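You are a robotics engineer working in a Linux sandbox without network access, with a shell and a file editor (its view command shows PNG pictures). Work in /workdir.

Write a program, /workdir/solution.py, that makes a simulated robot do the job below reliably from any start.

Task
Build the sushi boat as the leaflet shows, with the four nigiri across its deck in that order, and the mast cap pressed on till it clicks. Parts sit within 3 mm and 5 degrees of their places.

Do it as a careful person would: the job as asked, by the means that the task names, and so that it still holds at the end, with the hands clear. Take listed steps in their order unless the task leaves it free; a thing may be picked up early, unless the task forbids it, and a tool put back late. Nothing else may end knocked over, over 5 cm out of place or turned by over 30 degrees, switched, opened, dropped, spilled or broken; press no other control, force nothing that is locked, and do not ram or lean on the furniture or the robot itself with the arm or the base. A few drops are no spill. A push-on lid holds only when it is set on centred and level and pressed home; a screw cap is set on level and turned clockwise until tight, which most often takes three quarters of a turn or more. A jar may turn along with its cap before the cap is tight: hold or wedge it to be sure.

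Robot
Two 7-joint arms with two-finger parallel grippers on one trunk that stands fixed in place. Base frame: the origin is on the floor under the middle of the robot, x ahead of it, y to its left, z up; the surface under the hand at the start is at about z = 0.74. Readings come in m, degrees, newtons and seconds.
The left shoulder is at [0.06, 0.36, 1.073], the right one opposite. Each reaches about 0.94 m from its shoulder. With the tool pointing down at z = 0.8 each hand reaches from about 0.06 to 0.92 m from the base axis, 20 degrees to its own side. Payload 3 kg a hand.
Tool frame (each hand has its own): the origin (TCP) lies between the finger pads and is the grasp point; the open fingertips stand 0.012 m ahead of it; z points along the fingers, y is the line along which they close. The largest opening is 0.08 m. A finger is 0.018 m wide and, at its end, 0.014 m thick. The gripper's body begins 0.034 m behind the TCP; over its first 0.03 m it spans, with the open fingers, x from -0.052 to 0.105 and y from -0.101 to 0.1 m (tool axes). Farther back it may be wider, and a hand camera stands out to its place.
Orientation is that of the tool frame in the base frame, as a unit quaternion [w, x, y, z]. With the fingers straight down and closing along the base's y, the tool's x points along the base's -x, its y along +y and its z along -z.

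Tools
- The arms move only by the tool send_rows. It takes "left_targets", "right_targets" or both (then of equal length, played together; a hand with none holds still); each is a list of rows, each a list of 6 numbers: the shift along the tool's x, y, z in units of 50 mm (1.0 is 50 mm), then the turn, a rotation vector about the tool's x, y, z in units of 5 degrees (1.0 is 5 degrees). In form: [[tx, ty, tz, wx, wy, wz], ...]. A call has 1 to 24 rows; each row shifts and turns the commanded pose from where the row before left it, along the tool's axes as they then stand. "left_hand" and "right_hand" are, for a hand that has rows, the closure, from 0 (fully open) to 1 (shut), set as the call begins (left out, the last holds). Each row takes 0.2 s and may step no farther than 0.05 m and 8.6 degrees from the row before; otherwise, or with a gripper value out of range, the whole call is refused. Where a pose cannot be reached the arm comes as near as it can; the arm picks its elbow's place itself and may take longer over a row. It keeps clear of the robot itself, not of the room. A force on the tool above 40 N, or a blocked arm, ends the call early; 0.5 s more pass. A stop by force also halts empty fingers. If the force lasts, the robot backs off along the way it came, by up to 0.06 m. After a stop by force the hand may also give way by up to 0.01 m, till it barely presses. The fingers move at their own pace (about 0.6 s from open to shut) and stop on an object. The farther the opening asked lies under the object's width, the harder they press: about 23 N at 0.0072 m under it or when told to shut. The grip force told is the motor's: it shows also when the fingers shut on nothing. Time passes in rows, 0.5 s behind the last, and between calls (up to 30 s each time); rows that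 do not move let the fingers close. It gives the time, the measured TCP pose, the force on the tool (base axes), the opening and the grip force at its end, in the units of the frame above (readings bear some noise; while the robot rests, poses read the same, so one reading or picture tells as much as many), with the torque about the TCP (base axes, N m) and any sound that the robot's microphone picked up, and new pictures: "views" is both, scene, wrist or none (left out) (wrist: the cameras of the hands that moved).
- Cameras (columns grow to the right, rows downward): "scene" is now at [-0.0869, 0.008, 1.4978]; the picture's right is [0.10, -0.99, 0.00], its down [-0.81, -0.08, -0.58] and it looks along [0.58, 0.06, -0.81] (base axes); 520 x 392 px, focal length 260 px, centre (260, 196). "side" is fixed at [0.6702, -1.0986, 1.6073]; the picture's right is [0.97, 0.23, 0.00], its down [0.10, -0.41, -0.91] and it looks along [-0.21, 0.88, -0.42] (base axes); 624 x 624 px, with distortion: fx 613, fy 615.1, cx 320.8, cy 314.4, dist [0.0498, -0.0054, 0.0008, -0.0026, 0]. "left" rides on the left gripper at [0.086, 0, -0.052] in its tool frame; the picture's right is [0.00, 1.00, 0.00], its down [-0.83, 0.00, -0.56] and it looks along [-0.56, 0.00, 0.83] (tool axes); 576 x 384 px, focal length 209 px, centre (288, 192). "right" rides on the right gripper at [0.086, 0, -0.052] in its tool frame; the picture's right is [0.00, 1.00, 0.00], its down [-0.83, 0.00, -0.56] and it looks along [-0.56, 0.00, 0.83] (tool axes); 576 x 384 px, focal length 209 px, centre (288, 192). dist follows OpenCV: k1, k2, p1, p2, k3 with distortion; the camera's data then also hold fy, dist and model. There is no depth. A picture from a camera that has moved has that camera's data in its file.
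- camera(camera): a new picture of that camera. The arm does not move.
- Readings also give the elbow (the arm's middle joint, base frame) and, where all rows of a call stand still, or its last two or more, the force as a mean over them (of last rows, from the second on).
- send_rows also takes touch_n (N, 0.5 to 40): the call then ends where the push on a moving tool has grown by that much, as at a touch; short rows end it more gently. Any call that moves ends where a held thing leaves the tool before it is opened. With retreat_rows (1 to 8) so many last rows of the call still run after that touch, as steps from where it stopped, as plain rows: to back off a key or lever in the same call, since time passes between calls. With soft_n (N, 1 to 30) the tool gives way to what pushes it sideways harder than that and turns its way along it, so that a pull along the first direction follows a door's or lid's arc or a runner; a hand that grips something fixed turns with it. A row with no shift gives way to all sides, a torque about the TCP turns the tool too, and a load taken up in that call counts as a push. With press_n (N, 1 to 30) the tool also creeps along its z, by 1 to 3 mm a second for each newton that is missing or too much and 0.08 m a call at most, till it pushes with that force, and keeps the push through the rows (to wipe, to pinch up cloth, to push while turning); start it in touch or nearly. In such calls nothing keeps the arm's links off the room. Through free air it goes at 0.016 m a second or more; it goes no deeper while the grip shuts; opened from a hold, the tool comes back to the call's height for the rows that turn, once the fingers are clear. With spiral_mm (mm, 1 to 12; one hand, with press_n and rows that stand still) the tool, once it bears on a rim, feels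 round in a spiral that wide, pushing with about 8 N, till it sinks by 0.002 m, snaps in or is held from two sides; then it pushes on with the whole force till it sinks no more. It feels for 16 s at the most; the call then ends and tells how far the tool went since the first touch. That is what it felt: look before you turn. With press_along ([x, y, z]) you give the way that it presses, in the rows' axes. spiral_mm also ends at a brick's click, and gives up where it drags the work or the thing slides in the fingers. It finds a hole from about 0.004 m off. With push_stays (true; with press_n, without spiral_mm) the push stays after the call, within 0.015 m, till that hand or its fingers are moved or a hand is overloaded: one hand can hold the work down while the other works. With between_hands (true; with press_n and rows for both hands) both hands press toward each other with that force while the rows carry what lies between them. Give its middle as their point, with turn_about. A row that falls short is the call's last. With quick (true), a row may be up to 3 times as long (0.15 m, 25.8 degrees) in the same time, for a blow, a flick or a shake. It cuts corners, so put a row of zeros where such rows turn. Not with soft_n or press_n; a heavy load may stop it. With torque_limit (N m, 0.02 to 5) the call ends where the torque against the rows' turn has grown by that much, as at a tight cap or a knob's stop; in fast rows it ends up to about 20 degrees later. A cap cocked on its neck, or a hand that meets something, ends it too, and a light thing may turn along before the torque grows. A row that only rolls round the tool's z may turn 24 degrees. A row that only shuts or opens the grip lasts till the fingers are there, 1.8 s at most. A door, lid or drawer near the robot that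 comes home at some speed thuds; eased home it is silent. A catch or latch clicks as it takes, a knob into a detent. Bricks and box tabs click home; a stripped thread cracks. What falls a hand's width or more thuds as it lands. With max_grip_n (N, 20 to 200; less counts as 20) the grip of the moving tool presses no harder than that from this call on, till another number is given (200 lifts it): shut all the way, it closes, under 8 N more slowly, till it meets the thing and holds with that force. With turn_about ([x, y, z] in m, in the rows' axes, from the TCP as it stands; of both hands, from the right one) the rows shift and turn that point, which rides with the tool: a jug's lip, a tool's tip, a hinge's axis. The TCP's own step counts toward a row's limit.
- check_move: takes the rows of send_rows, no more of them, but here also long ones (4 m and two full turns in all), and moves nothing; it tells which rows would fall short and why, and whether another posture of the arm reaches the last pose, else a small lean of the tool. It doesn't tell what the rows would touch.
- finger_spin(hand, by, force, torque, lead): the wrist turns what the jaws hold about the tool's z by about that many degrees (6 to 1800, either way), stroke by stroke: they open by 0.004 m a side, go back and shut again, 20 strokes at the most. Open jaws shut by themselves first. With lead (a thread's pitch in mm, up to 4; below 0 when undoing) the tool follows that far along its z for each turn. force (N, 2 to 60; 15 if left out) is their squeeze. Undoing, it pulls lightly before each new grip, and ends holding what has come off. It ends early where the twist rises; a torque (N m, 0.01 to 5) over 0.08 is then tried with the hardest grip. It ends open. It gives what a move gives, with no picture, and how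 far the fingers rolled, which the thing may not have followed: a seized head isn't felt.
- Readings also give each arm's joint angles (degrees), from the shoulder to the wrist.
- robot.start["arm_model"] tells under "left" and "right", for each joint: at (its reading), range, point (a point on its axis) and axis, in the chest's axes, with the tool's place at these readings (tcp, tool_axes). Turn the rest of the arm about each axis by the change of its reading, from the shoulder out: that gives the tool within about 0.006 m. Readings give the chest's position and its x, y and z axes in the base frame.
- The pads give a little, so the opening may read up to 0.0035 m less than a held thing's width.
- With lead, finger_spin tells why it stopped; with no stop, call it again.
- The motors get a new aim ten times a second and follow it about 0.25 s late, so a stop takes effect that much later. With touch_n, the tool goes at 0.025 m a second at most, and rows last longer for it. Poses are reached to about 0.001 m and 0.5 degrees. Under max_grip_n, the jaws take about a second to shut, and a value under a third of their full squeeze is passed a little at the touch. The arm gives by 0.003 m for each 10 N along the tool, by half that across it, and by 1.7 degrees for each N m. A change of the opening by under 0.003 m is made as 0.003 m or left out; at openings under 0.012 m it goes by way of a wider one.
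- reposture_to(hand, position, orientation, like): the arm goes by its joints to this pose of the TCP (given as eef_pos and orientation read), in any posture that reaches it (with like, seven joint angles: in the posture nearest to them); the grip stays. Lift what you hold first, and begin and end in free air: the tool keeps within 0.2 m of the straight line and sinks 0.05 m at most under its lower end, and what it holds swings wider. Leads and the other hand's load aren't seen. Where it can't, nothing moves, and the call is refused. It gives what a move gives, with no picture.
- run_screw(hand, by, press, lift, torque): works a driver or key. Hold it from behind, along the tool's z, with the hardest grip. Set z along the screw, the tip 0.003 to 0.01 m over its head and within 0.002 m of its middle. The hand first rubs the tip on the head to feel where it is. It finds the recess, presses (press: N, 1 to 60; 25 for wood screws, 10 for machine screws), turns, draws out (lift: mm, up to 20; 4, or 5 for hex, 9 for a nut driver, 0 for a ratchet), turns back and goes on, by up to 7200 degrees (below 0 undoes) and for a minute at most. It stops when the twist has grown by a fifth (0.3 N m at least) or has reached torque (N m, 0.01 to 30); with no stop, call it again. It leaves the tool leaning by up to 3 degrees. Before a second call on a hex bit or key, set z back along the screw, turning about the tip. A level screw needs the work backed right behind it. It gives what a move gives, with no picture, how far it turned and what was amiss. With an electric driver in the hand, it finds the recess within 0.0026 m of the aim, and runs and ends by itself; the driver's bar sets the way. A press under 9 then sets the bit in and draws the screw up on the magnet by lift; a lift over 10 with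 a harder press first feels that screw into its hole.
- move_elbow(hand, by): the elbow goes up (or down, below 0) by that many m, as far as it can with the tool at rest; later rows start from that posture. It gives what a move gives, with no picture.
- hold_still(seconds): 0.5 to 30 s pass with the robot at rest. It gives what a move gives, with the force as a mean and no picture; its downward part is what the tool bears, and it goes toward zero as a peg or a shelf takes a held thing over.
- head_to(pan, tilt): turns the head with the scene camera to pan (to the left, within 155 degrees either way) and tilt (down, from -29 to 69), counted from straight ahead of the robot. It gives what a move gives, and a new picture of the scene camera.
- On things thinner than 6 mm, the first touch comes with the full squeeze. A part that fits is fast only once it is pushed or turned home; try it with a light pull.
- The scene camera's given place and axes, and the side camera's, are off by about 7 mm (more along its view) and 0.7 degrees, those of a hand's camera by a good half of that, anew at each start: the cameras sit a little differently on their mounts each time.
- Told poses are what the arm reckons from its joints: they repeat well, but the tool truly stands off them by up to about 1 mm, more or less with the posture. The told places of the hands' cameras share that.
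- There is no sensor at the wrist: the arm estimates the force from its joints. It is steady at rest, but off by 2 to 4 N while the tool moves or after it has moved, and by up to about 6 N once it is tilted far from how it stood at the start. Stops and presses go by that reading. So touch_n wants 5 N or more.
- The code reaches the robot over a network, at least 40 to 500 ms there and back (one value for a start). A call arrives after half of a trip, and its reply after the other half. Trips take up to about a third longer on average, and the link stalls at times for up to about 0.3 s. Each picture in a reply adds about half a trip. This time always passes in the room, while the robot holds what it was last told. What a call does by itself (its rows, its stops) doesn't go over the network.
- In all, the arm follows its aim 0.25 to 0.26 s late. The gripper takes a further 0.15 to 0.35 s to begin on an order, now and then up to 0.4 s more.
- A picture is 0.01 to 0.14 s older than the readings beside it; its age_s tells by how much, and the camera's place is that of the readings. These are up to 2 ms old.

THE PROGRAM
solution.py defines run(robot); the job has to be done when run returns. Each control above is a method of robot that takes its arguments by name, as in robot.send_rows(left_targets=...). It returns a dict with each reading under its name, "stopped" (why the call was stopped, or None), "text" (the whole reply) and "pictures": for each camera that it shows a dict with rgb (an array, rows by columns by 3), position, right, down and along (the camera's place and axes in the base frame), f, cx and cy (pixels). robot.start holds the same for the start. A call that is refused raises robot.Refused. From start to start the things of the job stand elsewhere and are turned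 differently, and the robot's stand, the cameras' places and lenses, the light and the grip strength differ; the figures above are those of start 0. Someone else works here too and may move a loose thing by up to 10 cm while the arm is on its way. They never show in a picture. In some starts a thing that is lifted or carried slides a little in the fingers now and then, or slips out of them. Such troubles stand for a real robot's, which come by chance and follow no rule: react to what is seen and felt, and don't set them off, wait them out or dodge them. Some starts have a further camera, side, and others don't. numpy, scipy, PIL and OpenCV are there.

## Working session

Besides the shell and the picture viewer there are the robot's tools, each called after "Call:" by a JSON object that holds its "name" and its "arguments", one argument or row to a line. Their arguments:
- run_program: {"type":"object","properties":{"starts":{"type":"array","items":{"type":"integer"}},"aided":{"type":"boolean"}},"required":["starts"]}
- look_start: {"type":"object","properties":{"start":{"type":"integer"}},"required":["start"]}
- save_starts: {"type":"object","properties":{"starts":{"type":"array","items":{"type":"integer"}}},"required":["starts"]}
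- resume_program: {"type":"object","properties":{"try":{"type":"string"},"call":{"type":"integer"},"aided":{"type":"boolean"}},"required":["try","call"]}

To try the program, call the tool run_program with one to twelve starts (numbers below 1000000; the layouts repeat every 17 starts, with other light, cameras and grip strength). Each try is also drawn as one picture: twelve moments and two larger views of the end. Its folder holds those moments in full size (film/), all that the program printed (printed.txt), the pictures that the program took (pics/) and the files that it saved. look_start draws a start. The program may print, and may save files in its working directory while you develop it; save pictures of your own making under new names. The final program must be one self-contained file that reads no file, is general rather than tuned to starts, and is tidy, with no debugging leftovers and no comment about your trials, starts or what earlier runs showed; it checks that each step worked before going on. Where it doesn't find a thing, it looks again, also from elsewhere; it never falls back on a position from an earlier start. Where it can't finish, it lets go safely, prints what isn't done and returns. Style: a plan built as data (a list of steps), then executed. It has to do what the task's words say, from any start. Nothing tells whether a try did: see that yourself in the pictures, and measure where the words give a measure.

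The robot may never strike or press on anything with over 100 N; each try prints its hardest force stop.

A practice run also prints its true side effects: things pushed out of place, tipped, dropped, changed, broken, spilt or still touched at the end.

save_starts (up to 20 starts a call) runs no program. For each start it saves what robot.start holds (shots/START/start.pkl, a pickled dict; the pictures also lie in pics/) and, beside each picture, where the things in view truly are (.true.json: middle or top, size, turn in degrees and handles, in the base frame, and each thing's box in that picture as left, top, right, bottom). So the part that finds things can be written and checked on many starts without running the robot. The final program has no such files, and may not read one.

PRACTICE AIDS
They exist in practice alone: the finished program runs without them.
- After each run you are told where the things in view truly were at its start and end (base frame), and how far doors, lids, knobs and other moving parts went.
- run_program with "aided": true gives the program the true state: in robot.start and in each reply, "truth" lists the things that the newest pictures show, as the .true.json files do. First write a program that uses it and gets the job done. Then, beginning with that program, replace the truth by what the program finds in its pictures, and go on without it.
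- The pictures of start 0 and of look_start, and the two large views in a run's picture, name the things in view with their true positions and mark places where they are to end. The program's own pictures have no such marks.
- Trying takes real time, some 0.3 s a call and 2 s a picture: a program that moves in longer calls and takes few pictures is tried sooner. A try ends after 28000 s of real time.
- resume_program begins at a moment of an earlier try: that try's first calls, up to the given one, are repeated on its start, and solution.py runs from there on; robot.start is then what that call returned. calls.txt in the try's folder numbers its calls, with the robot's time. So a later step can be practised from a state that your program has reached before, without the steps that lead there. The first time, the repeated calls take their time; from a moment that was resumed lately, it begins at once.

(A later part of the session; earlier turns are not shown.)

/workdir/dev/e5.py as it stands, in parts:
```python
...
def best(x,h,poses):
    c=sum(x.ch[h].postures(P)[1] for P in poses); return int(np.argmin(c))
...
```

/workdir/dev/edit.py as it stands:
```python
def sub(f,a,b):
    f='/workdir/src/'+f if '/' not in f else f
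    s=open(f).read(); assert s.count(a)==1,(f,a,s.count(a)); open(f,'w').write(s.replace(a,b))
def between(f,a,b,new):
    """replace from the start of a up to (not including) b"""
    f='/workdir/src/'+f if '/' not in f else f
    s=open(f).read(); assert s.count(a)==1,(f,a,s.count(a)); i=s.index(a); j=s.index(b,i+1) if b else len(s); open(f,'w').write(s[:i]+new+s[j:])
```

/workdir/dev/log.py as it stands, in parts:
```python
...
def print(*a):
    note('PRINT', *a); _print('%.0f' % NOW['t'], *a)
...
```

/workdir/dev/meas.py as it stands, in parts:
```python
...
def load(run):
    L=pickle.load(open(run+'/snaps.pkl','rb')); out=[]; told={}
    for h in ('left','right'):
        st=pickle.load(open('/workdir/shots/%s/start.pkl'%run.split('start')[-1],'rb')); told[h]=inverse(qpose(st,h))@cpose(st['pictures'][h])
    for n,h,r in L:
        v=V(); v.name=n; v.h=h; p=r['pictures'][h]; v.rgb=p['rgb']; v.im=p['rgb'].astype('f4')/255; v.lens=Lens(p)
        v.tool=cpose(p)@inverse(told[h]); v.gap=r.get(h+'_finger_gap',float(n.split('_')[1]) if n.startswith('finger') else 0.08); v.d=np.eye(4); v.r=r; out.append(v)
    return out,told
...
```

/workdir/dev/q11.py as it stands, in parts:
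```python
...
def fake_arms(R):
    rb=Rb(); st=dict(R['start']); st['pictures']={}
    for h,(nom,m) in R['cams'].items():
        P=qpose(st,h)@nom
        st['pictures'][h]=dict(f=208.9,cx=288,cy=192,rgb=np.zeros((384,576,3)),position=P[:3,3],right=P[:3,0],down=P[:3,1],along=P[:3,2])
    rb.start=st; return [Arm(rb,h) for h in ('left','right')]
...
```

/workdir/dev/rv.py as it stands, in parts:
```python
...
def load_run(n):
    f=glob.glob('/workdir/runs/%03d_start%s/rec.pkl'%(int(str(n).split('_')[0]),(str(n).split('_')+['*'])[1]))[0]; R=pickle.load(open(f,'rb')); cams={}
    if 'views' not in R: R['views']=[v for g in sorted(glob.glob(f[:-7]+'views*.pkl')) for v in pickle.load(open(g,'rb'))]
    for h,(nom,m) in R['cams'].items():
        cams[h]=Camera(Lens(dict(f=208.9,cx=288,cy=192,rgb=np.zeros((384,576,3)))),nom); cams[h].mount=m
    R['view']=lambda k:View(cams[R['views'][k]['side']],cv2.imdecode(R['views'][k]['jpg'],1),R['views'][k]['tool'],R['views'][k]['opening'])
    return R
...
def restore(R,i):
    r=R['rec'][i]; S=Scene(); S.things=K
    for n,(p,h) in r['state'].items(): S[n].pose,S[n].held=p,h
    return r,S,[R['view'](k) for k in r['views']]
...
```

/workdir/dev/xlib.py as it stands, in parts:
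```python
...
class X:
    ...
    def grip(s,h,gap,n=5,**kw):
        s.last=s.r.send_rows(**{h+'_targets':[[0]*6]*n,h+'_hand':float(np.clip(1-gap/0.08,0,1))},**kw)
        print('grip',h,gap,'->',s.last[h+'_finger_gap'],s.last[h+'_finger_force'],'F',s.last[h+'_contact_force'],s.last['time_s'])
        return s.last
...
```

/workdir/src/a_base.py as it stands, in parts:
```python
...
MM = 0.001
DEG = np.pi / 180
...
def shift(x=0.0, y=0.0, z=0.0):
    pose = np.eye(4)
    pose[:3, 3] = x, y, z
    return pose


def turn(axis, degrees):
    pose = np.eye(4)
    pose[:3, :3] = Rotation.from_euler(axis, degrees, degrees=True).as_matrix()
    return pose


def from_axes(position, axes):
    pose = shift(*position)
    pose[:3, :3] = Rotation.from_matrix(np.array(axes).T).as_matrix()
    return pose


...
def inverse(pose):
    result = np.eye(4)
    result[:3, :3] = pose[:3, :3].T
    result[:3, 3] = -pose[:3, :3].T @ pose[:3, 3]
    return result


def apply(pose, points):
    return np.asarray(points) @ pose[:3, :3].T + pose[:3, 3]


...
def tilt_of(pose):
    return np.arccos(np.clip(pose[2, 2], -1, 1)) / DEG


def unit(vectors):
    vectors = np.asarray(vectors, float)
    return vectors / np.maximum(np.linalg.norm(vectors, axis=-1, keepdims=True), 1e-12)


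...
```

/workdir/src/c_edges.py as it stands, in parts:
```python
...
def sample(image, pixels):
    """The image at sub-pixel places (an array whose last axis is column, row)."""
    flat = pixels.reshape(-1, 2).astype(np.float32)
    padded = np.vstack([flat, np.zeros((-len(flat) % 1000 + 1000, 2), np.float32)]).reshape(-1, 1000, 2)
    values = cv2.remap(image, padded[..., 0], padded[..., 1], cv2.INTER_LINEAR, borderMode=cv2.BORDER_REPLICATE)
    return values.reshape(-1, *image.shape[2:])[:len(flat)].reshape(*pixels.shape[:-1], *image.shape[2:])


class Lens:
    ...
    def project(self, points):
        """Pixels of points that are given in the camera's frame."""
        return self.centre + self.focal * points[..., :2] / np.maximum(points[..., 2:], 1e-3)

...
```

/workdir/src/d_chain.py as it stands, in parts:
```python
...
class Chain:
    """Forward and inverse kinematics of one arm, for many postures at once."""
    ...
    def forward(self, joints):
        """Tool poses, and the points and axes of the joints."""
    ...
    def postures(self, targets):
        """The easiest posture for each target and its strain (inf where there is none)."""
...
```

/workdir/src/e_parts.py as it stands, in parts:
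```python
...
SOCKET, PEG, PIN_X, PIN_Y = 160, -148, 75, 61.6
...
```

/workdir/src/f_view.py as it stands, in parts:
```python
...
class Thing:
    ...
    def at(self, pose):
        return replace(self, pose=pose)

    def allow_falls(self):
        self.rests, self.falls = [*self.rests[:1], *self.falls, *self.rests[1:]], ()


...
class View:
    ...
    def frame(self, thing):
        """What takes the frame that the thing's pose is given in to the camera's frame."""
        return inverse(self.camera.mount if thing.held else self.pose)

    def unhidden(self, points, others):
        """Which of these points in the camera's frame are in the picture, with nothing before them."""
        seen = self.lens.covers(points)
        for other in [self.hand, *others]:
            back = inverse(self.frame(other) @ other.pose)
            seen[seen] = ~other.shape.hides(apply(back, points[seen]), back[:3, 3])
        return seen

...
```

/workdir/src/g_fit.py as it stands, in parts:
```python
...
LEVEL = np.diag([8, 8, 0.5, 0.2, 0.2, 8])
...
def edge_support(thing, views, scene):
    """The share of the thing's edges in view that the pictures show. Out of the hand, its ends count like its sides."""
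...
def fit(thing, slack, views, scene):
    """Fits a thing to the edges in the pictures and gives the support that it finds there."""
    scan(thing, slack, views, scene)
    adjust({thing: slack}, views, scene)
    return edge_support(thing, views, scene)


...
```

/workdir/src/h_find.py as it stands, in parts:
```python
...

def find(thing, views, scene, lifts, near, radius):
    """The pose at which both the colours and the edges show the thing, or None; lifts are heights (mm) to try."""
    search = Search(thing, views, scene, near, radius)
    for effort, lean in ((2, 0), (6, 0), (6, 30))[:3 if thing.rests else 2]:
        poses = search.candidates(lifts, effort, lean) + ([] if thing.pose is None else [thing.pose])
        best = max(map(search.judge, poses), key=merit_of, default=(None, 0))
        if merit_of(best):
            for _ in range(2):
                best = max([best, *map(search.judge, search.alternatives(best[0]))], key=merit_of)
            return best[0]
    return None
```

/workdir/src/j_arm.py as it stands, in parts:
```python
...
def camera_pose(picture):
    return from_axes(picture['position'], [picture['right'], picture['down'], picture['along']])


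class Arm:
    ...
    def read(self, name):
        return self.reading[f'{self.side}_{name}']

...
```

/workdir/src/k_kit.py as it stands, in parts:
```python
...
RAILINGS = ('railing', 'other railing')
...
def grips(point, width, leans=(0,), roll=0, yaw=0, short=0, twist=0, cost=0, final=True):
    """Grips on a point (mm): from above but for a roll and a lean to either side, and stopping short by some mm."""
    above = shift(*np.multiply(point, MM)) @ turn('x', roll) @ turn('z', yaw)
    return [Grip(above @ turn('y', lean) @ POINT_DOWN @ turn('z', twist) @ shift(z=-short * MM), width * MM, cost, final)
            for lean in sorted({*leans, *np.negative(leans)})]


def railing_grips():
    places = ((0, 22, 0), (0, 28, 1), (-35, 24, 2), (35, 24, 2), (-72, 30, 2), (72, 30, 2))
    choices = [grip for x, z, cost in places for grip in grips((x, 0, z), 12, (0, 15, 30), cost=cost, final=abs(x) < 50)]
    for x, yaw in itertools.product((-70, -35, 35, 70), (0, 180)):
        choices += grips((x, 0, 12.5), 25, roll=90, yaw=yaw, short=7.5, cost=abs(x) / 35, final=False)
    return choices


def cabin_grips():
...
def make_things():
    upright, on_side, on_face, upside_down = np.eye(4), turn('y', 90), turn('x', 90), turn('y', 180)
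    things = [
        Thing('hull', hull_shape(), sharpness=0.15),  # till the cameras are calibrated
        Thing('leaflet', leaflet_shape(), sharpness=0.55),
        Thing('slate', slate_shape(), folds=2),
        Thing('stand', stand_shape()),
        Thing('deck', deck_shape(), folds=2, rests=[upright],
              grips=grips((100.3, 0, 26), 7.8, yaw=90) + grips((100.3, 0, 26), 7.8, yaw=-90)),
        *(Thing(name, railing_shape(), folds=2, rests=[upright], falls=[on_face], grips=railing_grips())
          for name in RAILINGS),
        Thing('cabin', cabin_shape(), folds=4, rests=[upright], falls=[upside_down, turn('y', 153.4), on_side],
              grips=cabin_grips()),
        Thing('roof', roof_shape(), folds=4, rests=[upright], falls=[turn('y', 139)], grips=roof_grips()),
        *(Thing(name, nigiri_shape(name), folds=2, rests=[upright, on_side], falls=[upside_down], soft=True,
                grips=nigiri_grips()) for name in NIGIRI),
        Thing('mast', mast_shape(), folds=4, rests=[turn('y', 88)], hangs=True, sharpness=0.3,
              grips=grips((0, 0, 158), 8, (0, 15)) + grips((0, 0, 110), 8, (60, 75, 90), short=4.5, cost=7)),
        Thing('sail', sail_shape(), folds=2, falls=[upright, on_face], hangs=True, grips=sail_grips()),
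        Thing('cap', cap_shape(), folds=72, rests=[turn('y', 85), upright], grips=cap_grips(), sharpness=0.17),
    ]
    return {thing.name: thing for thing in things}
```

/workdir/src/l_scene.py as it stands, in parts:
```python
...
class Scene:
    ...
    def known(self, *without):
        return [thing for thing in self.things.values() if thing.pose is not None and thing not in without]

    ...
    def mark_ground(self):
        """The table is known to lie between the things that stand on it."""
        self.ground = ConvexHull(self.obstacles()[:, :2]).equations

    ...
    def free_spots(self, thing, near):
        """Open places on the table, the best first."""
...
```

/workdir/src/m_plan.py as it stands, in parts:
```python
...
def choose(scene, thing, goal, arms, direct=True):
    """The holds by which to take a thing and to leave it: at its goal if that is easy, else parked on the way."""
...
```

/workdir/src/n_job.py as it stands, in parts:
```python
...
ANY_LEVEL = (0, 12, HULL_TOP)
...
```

```bash
cd /workdir; export OMP_NUM_THREADS=1 OPENBLAS_NUM_THREADS=1; cat > /tmp/e.py <<'EOF'
exec(open('dev/edit.py').read())
sub('h_find.py', '''def find(thing, views, scene, lifts, near, radius):''', '''def hole_evidence(railing, views, scene):
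    """How far the pictures show dark holes in the foot of a railing (above 0), or plain wood there (below 0)."""
    total = 0
    for view, side in itertools.product(views, (-1, 1)):
        pose = view.frame(railing) @ railing.pose
        points = apply(pose, [(side * (PIN_X + k) * MM, 0, -0.2 * MM) for k in range(-9, 10)])
        pixels_across = 6 * MM * view.lens.focal / points[9, 2] * abs(unit(points[9]) @ pose[:3, 2])
        if pixels_across > 1.5 and view.unhidden(points, [railing, *scene]).all():
            light = sample(view.image, view.lens.project(points)).sum(axis=1) + 0.01
            total += pixels_across * (0.8 - (light[6:-6] / np.minimum(light[:-12], light[12:])).min())
    return total


def right_way_up(railing, views, scene):
    """The pose of a railing, which looks much the same both ways up but for its holes."""
    flipped = railing.at(railing.pose @ shift(z=25 * MM) @ turn('x', 180))
    if hole_evidence(flipped, views, scene) <= hole_evidence(railing, views, scene):
        return railing.pose
    fit(flipped, LEVEL, views, scene)
    return flipped.pose


def find(thing, views, scene, lifts, near, radius):''')
sub('h_find.py', "            return best[0]\n", "            return right_way_up(thing.at(best[0]), views, scene) if thing.name in RAILINGS else best[0]\n")
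sub('k_kit.py', "rests=[upright], falls=[on_face], grips=railing_grips())\n          for name in RAILINGS),", "rests=[upright], falls=[upside_down, on_face],\n                grips=railing_grips()) for name in RAILINGS),")
sub('k_kit.py', '''    for x, yaw in itertools.product((-70, -35, 35, 70), (0, 180)):
        choices += grips((x, 0, 12.5), 25, roll=90, yaw=yaw, short=7.5, cost=abs(x) / 35, final=False)
''', '''    for x, yaw in itertools.product((-70, -35, 35, 70), (0, 180)):
        choices += grips((x, 0, 12.5), 25, roll=90, yaw=yaw, short=7.5, cost=abs(x) / 35, final=False)
    for x in (-70, -35, 35, 70):
        choices += grips((x, 0, 2), 12, [165], cost=abs(x) / 35, final=False)
''')
EOF
python /tmp/e.py; cat dev/q11.py dev/q12.py
```

```text
exec(open('/workdir/dev/rv.py').read().split("if __name__")[0])
class Rb: pass
def fake_arms(R):
    rb=Rb(); st=dict(R['start']); st['pictures']={}
    for h,(nom,m) in R['cams'].items():
        P=qpose(st,h)@nom
        st['pictures'][h]=dict(f=208.9,cx=288,cy=192,rgb=np.zeros((384,576,3)),position=P[:3,3],right=P[:3,0],down=P[:3,1],along=P[:3,2])
    rb.start=st; return [Arm(rb,h) for h in ('left','right')]
def end_scene(R):
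    S=Scene(); S.things=K
    for n,(p,h) in R['end'].items(): S[n].pose,S[n].held=p,h
    S.mark_ground(); return S
if __name__=='__main__':
    R=load_run('37_64'); arms=fake_arms(R); S=end_scene(R); t=S['omelette']; print(t.pose, tilt_of(t.pose))
    print(R['start']['arm_model']['left']['range']); print(arms[0].chain.points)
    obs=S.obstacles(t)
    clear=list(clear_holds(t,t.pose,t.grips,obs,ROOMS_TO_TAKE)); print(len(clear))
    for h in clear:
        s=''
        for a in arms:
            p,st=a.chain.postures([h.tool]); hi,ok=a.chain.solve(shift(z=.08)@h.tool[None],p,rounds=20); s+=' | %.1f %s j4up %.0f %s'%(st[0],np.round(p[0]/DEG),hi[0,3]/DEG,ok[0])
        print(h.grip.final,'%.0f'%(h.grip.width/MM),'%.1f'%h.cost,h.tool[:3,2],s)
exec(open('/workdir/dev/q11.py').read().split("if __name__=='__main__':\n    R=load_run('37_64')")[0])
R=load_run('37_64'); arms=fake_arms(R); S=end_scene(R); t=S['omelette']; goal=S['hull'].pose@shift(-.023)
for k in range(3):
    t0=time.time(); c,a,l=choose(S,t,goal,arms); print(c,a.arm.side,a.tool[:3,2],a.grip.width,l.parking,tilt_of(l.pose),l.pose[:3,3],time.time()-t0)
    if not l.parking: break
    t.pose=levelled(t.at(l.pose))
```

```bash
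cd /workdir; export OMP_NUM_THREADS=1 OPENBLAS_NUM_THREADS=1; cat > dev/q20.py <<'EOF'
exec(open('/workdir/dev/q11.py').read().split("if __name__=='__main__':\n    R=load_run('37_64')")[0])
R=load_run('42_84'); arms=fake_arms(R)
for i in (39,40):
    r,S,V=restore(R,i); t=S[r['name']]; t.allow_falls(); t0=time.time()
    p=find(t,V,S.known(t),ANY_LEVEL,t.middle,0.2); print(i,'tilt',tilt_of(p),apply(p,t.shape.middle),edge_support(t.at(p),V,S.known(t)),time.time()-t0)
t.pose=p; S.mark_ground(); goal=S['hull'].pose@shift(0,-PIN_Y*MM,0)
spots=[p[:2,3]]+S.free_spots(t,p[:3,3])
for k,spot in enumerate(spots):
  for yaw in (0,60,120) if k else (0,):
    t.pose=shift(*(spot-p[:2,3]))@shift(*p[:3,3])@turn('z',yaw)@shift(*-p[:3,3])@p
    t0=time.time(); c,a,l=choose(S,t,goal,arms); print(spot,yaw,'%.1f'%c,a and (a.arm.side,a.grip.pose[:3,3],l.parking,bool(l.onward)),'%.1f'%(time.time()-t0))
EOF
python dev/q20.py
```

```text
39 tilt 179.7434911457887 [ 0.82 -0.38  0.75] 0.6369377216145 4.412476301193237
40 tilt 179.64094553887557 [ 0.83 -0.38  0.75] 0.9175349700643216 2.1108193397521973
[ 0.83 -0.38] 0 3.8 ('right', array([0.04, 0.  , 0.  ]), False, True) 1.8
[ 0.7 -0.4] 0 3.8 ('right', array([0.04, 0.  , 0.  ]), False, True) 1.7
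[ 0.7 -0.4] 60 3.8 ('right', array([0.04, 0.  , 0.  ]), False, True) 1.7
[ 0.7 -0.4] 120 3.8 ('right', array([0.04, 0.  , 0.  ]), False, True) 1.7
[ 0.51 -0.12] 0 3.8 ('right', array([-0.04,  0.  ,  0.  ]), False, True) 1.7
[ 0.51 -0.12] 60 3.9 ('right', array([0.04, 0.  , 0.  ]), False, True) 1.7
[ 0.51 -0.12] 120 3.8 ('left', array([-0.04,  0.  ,  0.  ]), False, True) 1.7
[0.46 0.1 ] 0 3.8 ('right', array([-0.04,  0.  ,  0.  ]), False, True) 1.9
[0.46 0.1 ] 60 3.8 ('right', array([-0.04,  0.  ,  0.  ]), False, True) 1.9
[0.46 0.1 ] 120 3.8 ('left', array([-0.04,  0.  ,  0.  ]), False, True) 1.9
[ 0.49 -0.04] 0 3.9 ('right', array([0.04, 0.  , 0.  ]), False, True) 1.8
[ 0.49 -0.04] 60 4.7 ('left', array([-0.07,  0.  ,  0.  ]), False, True) 1.7
[ 0.49 -0.04] 120 3.9 ('left', array([0.04, 0.  , 0.  ]), False, True) 1.7
[0.48 0.19] 0 3.9 ('left', array([0.04, 0.  , 0.  ]), False, True) 1.7
[0.48 0.19] 60 3.9 ('left', array([0.04, 0.  , 0.  ]), False, True) 1.7
[0.48 0.19] 120 3.8 ('left', array([-0.04,  0.  ,  0.  ]), False, True) 1.7
```

```bash
cd /workdir; grep -n -A75 "GRASP sail" runs/042_start110/log.txt | head -90 | cut -c1-150
```

```text
252: 956.5 GRASP sail
253- 963.1   shows True v170 0.78 col-0.015
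254- 972.9  #125 sail  held 0.88 err[0.2 1.0 -0.0] yaw0.0 tilt0/0
255- 972.9   gap13.7 force39.7 in hand [0.0 -0.1 0.3 -0.0 0.0 0.0]
256- 972.9 INSERT sail call 596
257- 985.3  #126 sail  held 0.39 err[-0.3 -4.1 4.5] yaw0.0 tilt0/2 SLID 0.71 [1.5 -0.1 4.4 -0.0 0.6 -0.2] err[-0.4 -3.4 -0.1] yaw0.2 tilt0/2
258- 985.3  #127 hull  0.92>0.96  [-0.3 -0.3 0.7 -0.1 0.0 0.0] err[-0.8 0.8 0.8] yaw-0.1 tilt0/0
259- 985.3  #128 mast  0.56>0.62  [0.1 0.5 -0.2 -0.1 0.2 0.1] err[-0.5 1.3 -0.1] yaw-0.0 tilt0/0
260- 992.6  #129 sail  held 0.71 err[-0.5 -2.5 -0.4] yaw-0.1 tilt0/2
261- 992.6  #130 hull  0.95>0.95  [-0.0 0.1 0.7 -0.1 0.0 0.0] err[-0.9 0.9 0.8] yaw-0.1 tilt0/0
262- 992.6  #131 mast  0.59>0.61  [0.0 -0.1 -0.1 0.0 0.0 0.1] err[-0.5 1.2 -0.3] yaw0.1 tilt0/0
263- 999.5  #132 sail  held 0.67 err[-1.0 -2.7 -0.0] yaw0.1 tilt1/1
264- 999.5  #133 hull  0.94>0.95  [-0.0 -0.0 0.8 -0.1 0.0 -0.0] err[-0.9 0.9 0.8] yaw-0.1 tilt0/0
265- 999.5  #134 mast  0.59>0.60  [0.0 -0.0 -0.1 -0.0 0.0 0.1] err[-0.6 1.2 -0.3] yaw0.2 tilt0/0
266- 999.5   lined up [1.6 -0.2 3.3 -0.1 0.8 -0.0] err[-1.0 -2.3 0.8] yaw0.0 tilt1/1
267-1007.3   touch [1.1 -0.1 111.1] F [0.6 -0.2 1.0] [0.8 -0.9 -0.1]
268-1008.3  #135 sail  held 0.70 err[-0.3 -1.9 1.4] yaw0.1 tilt1/1
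269-1009.6   lowered False pecks 1 at [0.5 -0.3 110.2 -0.1 -0.3 -0.1]
270-1021.3  #136 sail  held 0.69 err[-0.6 -2.6 1.0] yaw0.2 tilt0/2
271-1021.3  #137 hull  0.89>0.89  [0.1 -0.0 0.7 -0.0 0.0 0.0] err[-0.8 0.9 0.7] yaw-0.1 tilt0/0
272-1021.3  #138 mast  0.61>0.61  [-0.1 -0.4 -0.2 0.2 -0.1 0.1] err[-0.6 0.8 0.4] yaw0.3 tilt0/0
273-1028.1  #139 sail  held 0.71 err[-0.1 -2.3 1.0] yaw0.4 tilt0/2
274-1028.1  #140 hull  0.90>0.90  [0.0 0.0 0.8 -0.1 0.0 -0.0] err[-0.8 0.9 0.8] yaw-0.1 tilt0/0
275-1028.1  #141 mast  0.61>0.60  [-0.0 -0.0 -0.2 0.0 -0.0 0.1] err[-0.6 0.7 0.3] yaw0.4 tilt0/0
276-1035.6  #142 sail  held 0.69 err[-0.2 -2.5 2.0] yaw0.3 tilt0/2
277-1035.6  #143 hull  0.91>0.91  [-0.0 0.0 0.8 -0.1 0.0 -0.0] err[-0.8 0.9 0.9] yaw-0.1 tilt0/0
278-1035.6  #144 mast  0.60>0.60  [-0.0 -0.1 -0.2 -0.0 -0.0 0.1] err[-0.6 0.7 0.2] yaw0.4 tilt0/0
279-1035.6   lined up [1.6 -0.2 2.9 0.2 0.9 0.1] err[-0.2 -2.5 2.0] yaw0.2 tilt1/2
280-1046.2   touch [1.1 -0.2 111.6] F [0.7 0.4 0.2] [0.1 -0.8 3.0]
281-1047.2  #145 sail  held 0.70 err[-0.7 -2.3 1.7] yaw0.3 tilt0/2
282-1048.5   lowered False pecks 1 at [0.0 -0.4 110.8 -0.0 0.1 -0.1]
283-1057.4  #146 sail  held 0.73 err[-0.4 -2.2 1.8] yaw0.3 tilt0/2
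284-1057.4  #147 hull  0.87>0.87  [0.1 -0.1 0.9 -0.1 0.0 0.0] err[-0.8 0.8 0.9] yaw-0.1 tilt0/0
285-1057.4  #148 mast  0.64>0.66  [0.2 0.4 0.0 0.1 -0.0 0.1] err[-0.4 1.0 0.3] yaw0.5 tilt0/0
286-1062.2  #149 sail  held 0.72 err[-0.3 -1.6 2.0] yaw0.4 tilt0/2
287-1062.2  #150 hull  0.89>0.90  [0.1 0.1 0.9 -0.1 0.0 -0.0] err[-0.7 0.9 1.0] yaw-0.2 tilt0/0
288-1062.2  #151 mast  0.64>0.65  [-0.1 -0.1 0.0 0.0 -0.1 0.0] err[-0.3 1.0 0.3] yaw0.5 tilt0/0
289-1070.5  #152 sail  held 0.70 err[-0.2 -2.3 1.4] yaw-0.5 tilt0/2
290-1070.5  #153 hull  0.90>0.91  [0.0 -0.0 1.0 -0.1 0.0 -0.0] err[-0.7 0.9 1.0] yaw-0.2 tilt0/0
291-1070.5  #154 mast  0.63>0.64  [-0.0 -0.0 0.0 -0.0 -0.0 0.1] err[-0.3 1.0 0.4] yaw0.6 tilt0/0
292-1070.5   lined up [1.6 -0.3 2.8 0.2 0.9 0.2] err[-0.3 -2.3 1.5] yaw-0.6 tilt0/2
293-1078.7   touch [0.8 0.3 111.7] F [1.7 0.0 0.8] [2.1 0.3 2.3]
294-1079.8  #155 sail  held 0.72 err[-0.8 -2.0 1.7] yaw-0.4 tilt0/1
295-1081.2   lowered False pecks 1 at [0.3 1.1 111.0 0.3 -0.5 -0.0]
296-1089.9  #156 sail  held 0.75 err[-1.2 -2.4 1.7] yaw-0.3 tilt0/2
297-1089.9  #157 hull  0.89>0.89  [-0.2 -0.1 0.8 -0.1 0.1 0.0] err[-0.9 0.9 0.9] yaw-0.1 tilt0/0
298-1089.9  #158 mast  0.62>0.61  [0.0 0.0 -0.1 0.1 0.1 0.0] err[-0.5 0.9 0.2] yaw0.6 tilt0/0
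299-1093.5  #159 sail  held 0.73 err[-0.3 -2.4 1.8] yaw-0.4 tilt0/2
300-1093.5  #160 hull  0.90>0.91  [0.0 0.0 0.8 -0.1 0.1 -0.0] err[-0.9 0.9 0.9] yaw-0.2 tilt0/0
301-1093.5  #161 mast  0.60>0.60  [-0.0 -0.1 -0.0 0.0 -0.0 0.0] err[-0.4 0.9 0.1] yaw0.6 tilt0/0
302-1099.9  #162 sail  held 0.71 err[-0.2 -2.5 1.2] yaw-0.3 tilt0/2
303-1099.9  #163 hull  0.90>0.91  [0.0 -0.0 0.8 -0.1 0.1 -0.0] err[-0.8 0.9 0.9] yaw-0.2 tilt0/0
304-1099.9  #164 mast  0.58>0.57  [-0.0 0.0 -0.0 0.0 -0.1 0.0] err[-0.4 0.9 0.1] yaw0.6 tilt0/0
305-1099.9   lined up [1.6 -0.3 2.6 0.3 -0.0 0.2] err[-0.2 -3.1 1.3] yaw-0.3 tilt0/2
306-1104.3   touch [1.1 0.1 112.2] F [-0.8 -0.7 0.7] [1.8 0.0 0.5]
307-1105.3  #165 sail  held 0.68 err[-0.4 -3.6 2.1] yaw-0.3 tilt0/3
308-1106.6   lowered False pecks 1 at [-0.7 -0.1 111.0 -0.1 0.0 0.0]
309-1115.4  #166 sail  held 0.69 err[-1.0 -3.1 1.6] yaw-0.3 tilt0/3
310-1115.4  #167 hull  0.93>0.93  [-0.2 0.1 0.8 -0.1 0.1 0.0] err[-1.0 0.9 0.8] yaw-0.2 tilt0/0
311-1115.4  #168 mast  0.61>0.61  [0.1 0.0 0.0 -0.1 0.0 0.1] err[-0.5 1.0 0.1] yaw0.7 tilt0/0
312-1122.2  #169 sail  held 0.72 err[-0.9 -1.8 1.5] yaw-0.0 tilt0/2
313-1122.2  #170 hull  0.92>0.92  [0.0 0.0 0.8 -0.1 0.1 -0.0] err[-1.0 1.0 0.9] yaw-0.2 tilt0/0
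314-1122.2  #171 mast  0.60>0.60  [-0.0 -0.1 0.0 -0.1 -0.0 0.0] err[-0.5 1.0 0.1] yaw0.7 tilt0/0
315-1125.8  #172 sail  held 0.73 err[-0.4 -2.6 1.7] yaw-0.2 tilt0/2
316-1125.8  #173 hull  0.92>0.93  [-0.0 0.0 0.8 -0.1 0.1 -0.0] err[-1.0 1.0 0.9] yaw-0.2 tilt0/0
317-1125.8  #174 mast  0.58>0.59  [-0.0 -0.1 0.1 -0.0 0.0 0.0] err[-0.5 0.9 0.2] yaw0.8 tilt0/0
318-1125.8   lined up [1.6 -0.3 2.7 0.4 0.3 0.2] err[-0.6 -2.9 1.9] yaw-0.3 tilt1/2
319-1133.6   touch [0.3 -0.1 112.1] F [1.1 0.6 0.0] [0.7 1.1 1.8]
320-1134.6  #175 sail  held 0.67 err[-0.5 -2.4 2.0] yaw-0.2 tilt0/2
321-1136.0   lowered False pecks 1 at [-0.2 0.8 110.2 0.3 0.1 -0.1]
322-1144.6  #176 sail  held 0.71 err[-0.9 -2.3 1.5] yaw-0.2 tilt0/2
323-1144.6  #177 hull  0.95>0.95  [0.1 -0.1 0.8 -0.0 0.0 0.0] err[-0.9 0.9 0.8] yaw-0.1 tilt0/0
324-1144.6  #178 mast  0.58>0.59  [0.1 0.1 -0.1 -0.1 0.1 0.1] err[-0.4 0.9 0.2] yaw0.9 tilt0/0
325-1151.4  #179 sail  held 0.66 err[-1.1 -3.0 2.0] yaw-0.1 tilt0/3
326-1151.4  #180 hull  0.94>0.93  [0.1 0.1 0.9 -0.0 0.0 -0.0] err[-0.8 1.0 0.9] yaw-0.2 tilt0/0
327-1151.4  #181 mast  0.58>0.58  [-0.1 -0.1 -0.1 -0.0 -0.0 0.1] err[-0.3 0.9 0.2] yaw0.9 tilt0/0
--
631:1727.1 GRASP sail
632-1736.3   shows True v315 0.86 col-0.013
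633-1745.8  #365 sail  held 0.88 err[-0.1 0.7 0.4] yaw-0.0 tilt0/0
634-1745.8   gap13.7 force39.9 in hand [-0.1 -0.1 0.1 0.0 -0.0 -0.0]
635-1745.8 INSERT sail call 1054
636-1756.2  #366 sail  held 0.80 err[-0.9 1.0 0.8] yaw-0.3 tilt0/0
637-1756.2  #367 hull  0.93>0.96  [-0.5 -0.2 0.7 -0.1 0.0 -0.0] err[-0.9 0.8 0.7] yaw-0.2 tilt0/0
638-1756.2  #368 mast  0.66>0.66  [0.2 -0.2 -0.2 0.1 0.0 0.2] err[-0.4 0.6 0.8] yaw0.0 tilt0/0
639-1762.6  #369 sail  held 0.78 err[-0.5 1.3 -0.1] yaw0.1 tilt0/0
640-1762.6  #370 hull  0.96>0.96  [-0.0 0.1 0.7 -0.1 0.0 0.0] err[-1.0 0.9 0.8] yaw-0.2 tilt0/0
641-1762.6  #371 mast  0.68>0.67  [0.0 -0.1 -0.2 0.0 0.0 0.2] err[-0.4 0.6 0.6] yaw0.2 tilt0/0
642-1769.0  #372 sail  held 0.79 err[-0.1 1.1 -0.5] yaw0.1 tilt0/0
643-1769.0  #373 hull  0.95>0.96  [0.0 0.1 0.7 -0.1 0.0 -0.0] err[-0.9 0.9 0.8] yaw-0.2 tilt0/0
```

```bash
cd /workdir; grep -n -E "PRINT|PARK|RECOVER|REFUSED|SHED|SEARCH|lowered|stop:" runs/042_start110/log.txt | sed -n '/did not go home/,$p' | cut -c1-200 | head -90 | awk 'NR>14' | cut -d: -f2- | uniq -f1 | head -60
```

```text
1547.6   lowered False pecks 1 at [-0.7 0.3 110.7 0.2 0.2 -0.0]
1577.1   lowered False pecks 1 at [-0.2 0.6 111.1 0.1 -0.0 0.1]
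1608.5   lowered False pecks 1 at [0.1 -0.2 110.5 0.2 0.1 0.1]
1639.9   lowered False pecks 1 at [0.2 -0.4 110.8 -0.2 -0.0 -0.2]
1639.9 PRINT Setback: the sail did not go home
1639.9 RECOVER
1640.9 PARK sail
1640.9 PRINT Setback: found no free way
1640.9 RECOVER
1640.9 PARK sail
1640.9 PRINT Setback: found no free way
1640.9 RECOVER
1640.9 PARK sail
1640.9 PRINT Setback: found no free way
1640.9 RECOVER
1640.9 PARK sail
1640.9 PRINT Setback: found no free way
1640.9 RECOVER
1640.9 SHED sail gap13.4
1640.9 PRINT Setback: found no free way
1640.9 PARK sail
1640.9 PRINT Setback: found no free way
1640.9 RECOVER
1640.9 SHED sail gap13.4
1640.9 PRINT Setback: found no free way
1640.9 RECOVER
1640.9 SHED sail gap13.4
1640.9 PRINT Setback: found no free way
1640.9 RECOVER
1640.9 SHED sail gap13.4
1640.9 PRINT Setback: found no free way
1640.9 SHED sail gap13.4
1640.9 PRINT Setback: found no free way
1640.9 RECOVER
1640.9 SHED sail gap13.4
1640.9 PRINT Setback: found no free way
1640.9 RECOVER
1640.9 SHED sail gap13.4
1640.9 PRINT Setback: found no free way
1667.3 PARK sail
1692.2   lowered False pecks 1 at [0.0 0.7 33.7 0.1 0.0 0.1]
1692.2 PRINT Setback: cannot put the sail back
1692.2 RECOVER
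1692.2 SHED sail gap13.4
1700.8 SEARCH sail
1789.1   lowered True pecks 1 at [0.4 0.1 -0.0 0.0 0.3 -0.1]
1872.6   lowered True pecks 1 at [-0.0 -0.3 -0.7 -0.1 0.1 0.2]
1910.5   stop: None heard snap F [3.2 -0.2 11.9]
```

```bash
cd /workdir; grep -h -E "PRINT|REFUSED" runs/042_start{68,106,111,112,113,114,116}/log.txt | cut -c1-230; echo; grep -B8 -A6 "blocked" runs/042_start68/log.txt | cut -c1-220 | head -40
```

```text
 256.7 PRINT Setback: found no free way
 284.7 PRINT Setback: the arm fell short
 291.6 REFUSED reposture_to it found no way there; nothing moved
 294.4 REFUSED reposture_to it found no way there; nothing moved
 296.3 REFUSED reposture_to it found no way there; nothing moved
 450.6 PRINT moved: roof 67 at 450.6
 517.8 PRINT Setback: found no free way
 558.2 PRINT Setback: found no free way
 561.1 PRINT Setback: found no free way
 564.8 PRINT Setback: found no free way
1257.5 PRINT Setback: stopped in row 9 (right hand): the arm was blocked (forearm on something outside); the commanded pose is now the measured one
 399.8 PRINT Setback: stopped (left hand): the held thing left the tool; the commanded pose is now the measured one
 432.3 PRINT moved: cabin 219 at 432.3
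 638.9 PRINT moved: tuna 74 at 638.9
 285.2 REFUSED reposture_to it found no way there; nothing moved
 287.3 REFUSED reposture_to it found no way there; nothing moved
 289.6 REFUSED reposture_to it found no way there; nothing moved
 563.2 PRINT Setback: the tuna is no longer there
 576.9 PRINT moved: tuna 55 at 576.9
 149.4 PRINT moved: deck 83 at 149.4
 824.9 PRINT Setback: stopped in row 5 (left hand): the held thing left the tool; the commanded pose is now the measured one
 857.9 PRINT Setback: stopped in row 4 (left hand): the held thing left the tool; the commanded pose is now the measured one

1223.6  #145 mast  0.46>0.53  [0.4 -0.0 -0.2 0.3 -0.1 0.1] err[1.3 0.8 0.7] yaw-0.1 tilt0/0
1223.6  #146 sail  0.60>0.64  [0.4 0.0 -0.2 0.1 0.3 -0.5] err[1.4 -0.2 -0.1] yaw0.4 tilt0/0
1223.6   shows True v202 0.64 col0.033
1223.6 IN PLACE sail
1223.6 APPROACH cap right cost3.0 w18 open24 lean5 [5.5 0.0 14.0] call 702
1249.0  #147 spot cap 3 views ratio1.02 sup0.24 moved1 err[0.8 0.9 -0.3] yaw27.8 tilt85/85
1249.0   shows True v205 0.28 col0.276
1249.0 GRASP cap
1257.5   stop: stopped in row 9 (right hand): the arm was blocked (forearm  heard None F [0.2 0.2 -2.7]
1257.5 PRINT Setback: stopped in row 9 (right hand): the arm was blocked (forearm on something outside); the commanded pose is now the measured one
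1257.5 RECOVER
1260.0 APPROACH cap right cost4.1 w18 open24 lean10 [6.3 0.0 15.7] call 715
1281.0  #148 spot cap 3 views ratio1.05 sup0.34 moved0 err[1.0 0.7 -0.4] yaw26.9 tilt85/85
1281.0   shows True v208 0.29 col0.263
1281.0 GRASP cap
1292.7   shows True v209 0.27 col0.221
```

```bash
cd /workdir; export OMP_NUM_THREADS=1 OPENBLAS_NUM_THREADS=1; cat src/d_chain.py; cat > dev/q21.py <<'EOF'
exec(open('/workdir/dev/q11.py').read().split("if __name__=='__main__':\n    R=load_run('37_64')")[0])
R=load_run('42_68'); arms=fake_arms(R); r,S,V=restore(R,147)
for n in ('cap','leaflet','hull','stand','mast','slate'): print(n,S[n].pose[:3,3],np.arctan2(S[n].pose[1,0],S[n].pose[0,0])/DEG)
v=R['views'][205]; T=v['read']; print(T); a=arms[1]
p,st=a.chain.postures([T]); tools,pts,_=a.chain.forward(p); print(np.round(p/DEG),st); print(pts[0])
EOF
python dev/q21.py; sed -n 712,718p runs/042_start68/calls.txt; ls runs/042_start68/film
```

```text
# ---------------------------------------------------------------- kinematics

class Chain:
    """Forward and inverse kinematics of one arm, for many postures at once."""

    def __init__(self, model, chest):
        self.zero = np.array(model['at']) * DEG
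        self.low, self.high = np.array(model['range']).T * DEG
        self.points = apply(chest, model['point'])
        self.axes = unit(np.array(model['axis']) @ chest[:3, :3].T)
        self.tool = chest @ from_axes(model['tcp'], model['tool_axes'])
        self.cross = np.array([np.cross(np.eye(3), axis) for axis in self.axes])
        self.shunned = []  # postures that the robot has refused

    def forward(self, joints):
        """Tool poses, and the points and axes of the joints."""
        angles = np.atleast_2d(joints) - self.zero
        count = len(angles)
        frame = np.tile(np.eye(4), (count, 1, 1))
        step = frame.copy()
        points, axes = np.empty((count, 7, 3)), np.empty((count, 7, 3))
        sines, versines = np.sin(angles), 1 - np.cos(angles)
        for j, (point, axis, cross) in enumerate(zip(self.points, self.axes, self.cross)):
            points[:, j] = frame[:, :3, :3] @ point + frame[:, :3, 3]
            axes[:, j] = frame[:, :3, :3] @ axis
            step[:, :3, :3] = (np.eye(3) + sines[:, j, None, None] * cross
                               + versines[:, j, None, None] * (cross @ cross))
            step[:, :3, 3] = point - step[:, :3, :3] @ point
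            frame = frame @ step
        return frame @ self.tool, points, axes

    def solve(self, targets, seeds, relax=0.3, rounds=40):
        """Postures near the seeds that reach the targets, and whether they do."""
        joints = np.array(seeds, float)
        for i in range(rounds + 1):
            tools, points, axes = self.forward(joints)
            twist = Rotation.from_matrix(targets[:, :3, :3] @ tools[:, :3, :3].transpose(0, 2, 1))
            error = np.c_[targets[:, :3, 3] - tools[:, :3, 3], 0.3 * twist.as_rotvec()]
            if i == rounds:
                break
            levers = np.cross(axes, tools[:, None, :3, 3] - points)
            jacobian = np.concatenate([levers, 0.3 * axes], axis=2).transpose(0, 2, 1)
            wish = -relax * self.strain_slope(joints) * (i < rounds - 10)
            error = error - (jacobian @ wish[..., None])[..., 0]
            square = jacobian @ jacobian.transpose(0, 2, 1) + 2e-4 * np.eye(6)
            step = wish + (jacobian.transpose(0, 2, 1) @ np.linalg.solve(square, error[..., None]))[..., 0]
            step /= np.maximum(1, np.abs(step).max(axis=1, keepdims=True) / 0.35)
            joints = np.clip(joints + step, self.low + 4 * DEG, self.high - 4 * DEG)
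        return joints, np.linalg.norm(error, axis=1) < 0.5 * MM

    def excess(self, joints):
        """How far each joint is inside the last part of its range (signed)."""
        margin = np.array([30, 20, 30, 25, 30, 25, 30]) * DEG
        low = self.low + margin + np.array([0, 0, 0, 20, 0, 20, 0]) * DEG
        return joints - np.clip(joints, low, self.high - margin)

    def strain_slope(self, joints):
        slope = self.excess(joints)
        slope[:, 2] += 0.4 * joints[:, 2]
        return slope

    def strain(self, joints):
        """A cost that is low with the elbow up and all joints well inside their ranges."""
        shun = sum(np.exp(-((joints - posture) ** 2).sum(axis=1)) for posture in self.shunned)
        return 6 * (self.excess(joints) ** 2).sum(axis=1) + 0.4 * joints[:, 2] ** 2 + 0.1 * joints[:, 4] ** 2 + shun

    def postures(self, targets):
        """The easiest posture for each target and its strain (inf where there is none)."""
        targets = np.array(targets)
        reach = targets[:, :3, 3] - self.points[0]
        bearing = np.arctan2(reach[:, 1], reach[:, 0]) * self.axes[0, 2]
        postures, strains = np.zeros((len(targets), 7)), np.full(len(targets), np.inf)
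        for twist in (0, -1, 1):
            index = np.flatnonzero(strains > 4)
            if len(index):
                seeds = np.tile(np.array([-40 * twist, 20, 40 * twist, 115, 70 * twist, 50, 0]) * DEG, (3, len(index), 1))
                seeds[..., 0] += bearing[index]
                seeds[..., 6] = np.array([[-150], [-45], [60]]) * DEG
                joints, reached = self.solve(np.tile(targets[index], (3, 1, 1)), seeds.reshape(-1, 7))
                for k, posture, strain in zip(np.tile(index, 3)[reached], joints[reached], self.strain(joints[reached])):
                    if strain < strains[k]:
                        postures[k], strains[k] = posture, strain
        return postures, strains
cap [ 0.62 -0.22  0.75] -166.07653738718707
leaflet [0.79 0.04 0.74] -99.8450739270187
hull [0.5  0.06 0.79] -88.99007221128352
stand [ 0.52 -0.31  0.74] -89.95708746960563
mast [ 0.5  -0.1   0.78] -89.13634526796801
slate [0.36 0.31 0.74] -89.46734154488246
[[-0.21 -0.98 -0.02  0.61]
 [-0.97  0.21 -0.08 -0.23]
 [ 0.09  0.   -1.    0.81]
 [ 0.    0.    0.    1.  ]]
[[ 14.  29.  -0. 121.  -8.  32. -57.]] [0.]
[[ 0.06 -0.36  1.07]
 [ 0.06 -0.36  1.07]
 [ 0.21 -0.32  1.35]
 [ 0.28 -0.31  1.31]
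 [ 0.54 -0.25  1.02]
 [ 0.54 -0.25  1.02]
 [ 0.62 -0.22  0.9 ]]
712 1260.0 s send_rows
713 1270.9 s send_rows
714 1273.5 s send_rows
715 1274.5 s send_rows
716 1276.9 s send_rows
717 1278.0 s send_rows
718 1280.0 s send_rows
00_0s.png
01_36s.png
02_110s.png
03_154s.png
04_245s.png
05_339s.png
06_520s.png
07_717s.png
08_884s.png
09_1036s.png
10_1277s.png
11_1417s.png
```

```bash
cd /workdir; python -c "
import cv2,numpy as np
a=cv2.imread('runs/042_start68/film/10_1277s.png'); print(a.shape); cv2.imwrite('v/d.png',cv2.resize(a[:300,130:480],None,fx=2.6,fy=2.6,interpolation=cv2.INTER_CUBIC))"; grep -A12 "1281.0 GRASP cap" runs/042_start68/log.txt | cut -c1-170; sed -n '/1223.6 APPROACH/,$p' runs/042_start68/log.txt | grep -E "TRUTH|hull|mast|sail" | cut -c1-150 | head
```

```text
(400, 640, 3)
1281.0 GRASP cap
1292.7   shows True v209 0.27 col0.221
1301.5  #149 cap  held 0.43 err[1.2 1.1 -0.5] yaw7.8 tilt85/85
1301.5   gap17.1 force30.7 in hand [-0.5 0.0 -0.1 -0.0 -0.0 0.0]
1301.5 INSERT cap call 732
1312.3  #150 cap  held 0.40 err[-0.1 -0.0 -1.1] yaw1.0 tilt0/1
1312.3  #151 hull  0.45>0.60  [-1.8 0.1 0.1 0.0 0.0 -0.2] err[-0.4 0.6 0.1] yaw-0.2 tilt0/0
1312.3  #152 sail  0.37>0.69  [0.4 -0.5 0.2 0.1 1.3 0.2] err[-0.6 -0.5 -0.0] yaw-0.1 tilt1/0
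1318.7  #153 cap  held 0.45 err[-0.5 -0.5 -1.3] yaw1.0 tilt1/2
1318.7  #154 hull  0.58>0.67  [0.2 0.0 0.0 0.0 0.0 0.0] err[-0.2 0.6 0.0] yaw-0.2 tilt0/0
1318.7  #155 sail  0.58>0.66  [-0.2 0.0 -0.0 -0.0 0.1 -0.0] err[-0.6 -0.5 -0.1] yaw-0.1 tilt1/0
1325.1  #156 cap  held 0.40 err[-0.4 -0.7 -0.5] yaw0.6 tilt1/2
1325.1  #157 hull  0.69>0.70  [0.0 0.0 -0.0 0.0 0.0 0.0] err[-0.1 0.6 -0.0] yaw-0.1 tilt0/0
1312.3  #151 hull  0.45>0.60  [-1.8 0.1 0.1 0.0 0.0 -0.2] err[-0.4 0.6 0.1] yaw-0.2 tilt0/0
1312.3  #152 sail  0.37>0.69  [0.4 -0.5 0.2 0.1 1.3 0.2] err[-0.6 -0.5 -0.0] yaw-0.1 tilt1/0
1318.7  #154 hull  0.58>0.67  [0.2 0.0 0.0 0.0 0.0 0.0] err[-0.2 0.6 0.0] yaw-0.2 tilt0/0
1318.7  #155 sail  0.58>0.66  [-0.2 0.0 -0.0 -0.0 0.1 -0.0] err[-0.6 -0.5 -0.1] yaw-0.1 tilt1/0
1325.1  #157 hull  0.69>0.70  [0.0 0.0 -0.0 0.0 0.0 0.0] err[-0.1 0.6 -0.0] yaw-0.1 tilt0/0
1325.1  #158 sail  0.62>0.69  [-0.1 -0.0 -0.0 -0.0 0.1 0.1] err[-0.6 -0.5 -0.1] yaw-0.0 tilt1/0
1342.4  #160 sail  0.36>0.60  [0.2 0.9 0.0 0.0 -0.0 -0.2] err[-0.4 0.5 -0.1] yaw-0.2 tilt1/0
1357.9  #162 hull  0.81>0.82  [0.6 0.1 0.4 0.1 0.2 0.2] err[0.5 0.8 0.5] yaw0.1 tilt0/0
1357.9  #163 sail  0.59>0.72  [-0.4 0.0 -0.3 0.2 -1.3 0.3] err[0.6 0.4 -0.2] yaw0.3 tilt0/0
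1405.4  #165 hull  0.92>0.99  [-0.2 -1.0 0.3 0.0 0.0 -0.1] err[0.3 -0.3 0.3] yaw0.0 tilt0/0
```

View /workdir/v/d.png

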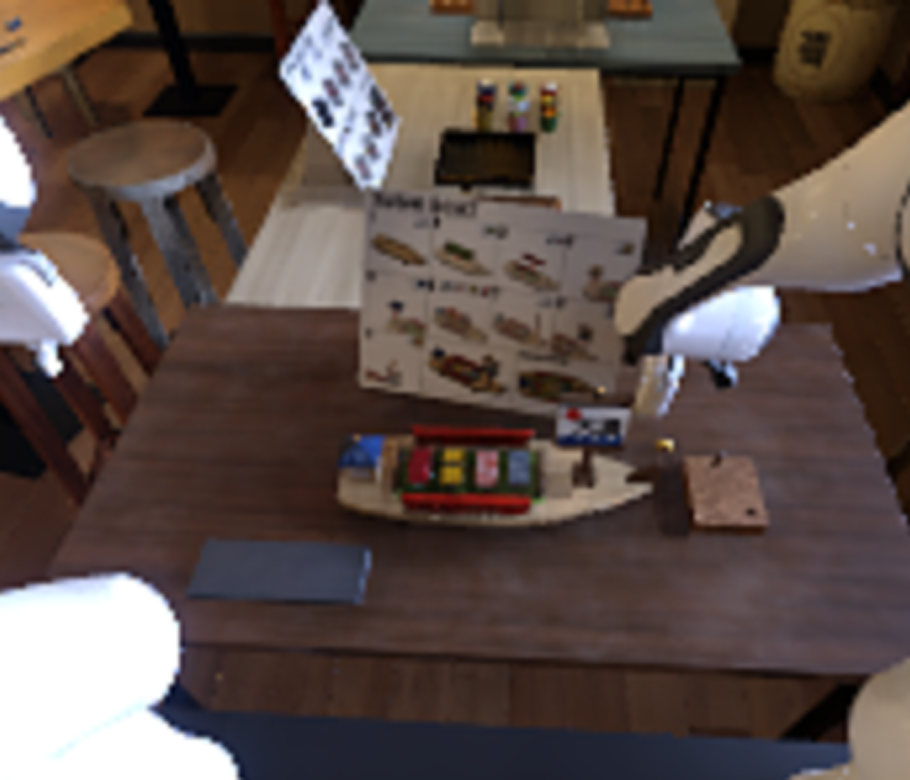

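```bash
cd /workdir; export OMP_NUM_THREADS=1; cat > dev/q22.py <<'EOF'
exec(open('/workdir/dev/q11.py').read().split("if __name__=='__main__':\n    R=load_run('37_64')")[0])
import json
D=pickle.load(open('shots/0/start.pkl','rb')); ims=[]
for cam in ('scene','side'):
    p=D['pictures'][cam]; im=cv2.resize(np.ascontiguousarray(p['rgb'][...,::-1]),None,fx=2,fy=2,interpolation=cv2.INTER_CUBIC); C=inverse(camera_pose(p))
    for h in ('left','right'):
        ch=Chain(D['arm_model'][h],from_axes(D['chest position'],D['chest axes'])); tools,pts,ax=ch.forward(np.array(D[h+'_joint angles'])*DEG)
        print(h,ax[0,5]); e,w=pts[0,3],pts[0,4]
        for c,r,col in ((w,.105,(0,255,0)),(w+.08*ax[0,5],.055,(0,0,255)),(w+.075*ax[0,5]-.09*ax[0,4]*np.sign(ax[0,4]@(w-e)),.05,(0,0,255)),((e+w)/2,.08,(0,255,0)),((e+3*w)/4,.08,(0,255,0))):
            q=apply(C,c); cv2.circle(im,tuple(np.round(2*(p['f']*q[:2]/q[2]+[p['cx'],p['cy']])).astype(int)),int(2*p['f']*r/q[2]),col,1)
    ims.append(im[:560,:1040] if cam=='scene' else im[:560,100:1140])
cv2.imwrite('v/d.png',np.vstack(ims))
EOF
python dev/q22.py
```

```text
left [0.06 1.   0.  ]
right [-0.43  0.9  -0.  ]
left [0.06 1.   0.  ]
right [-0.43  0.9  -0.  ]
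```

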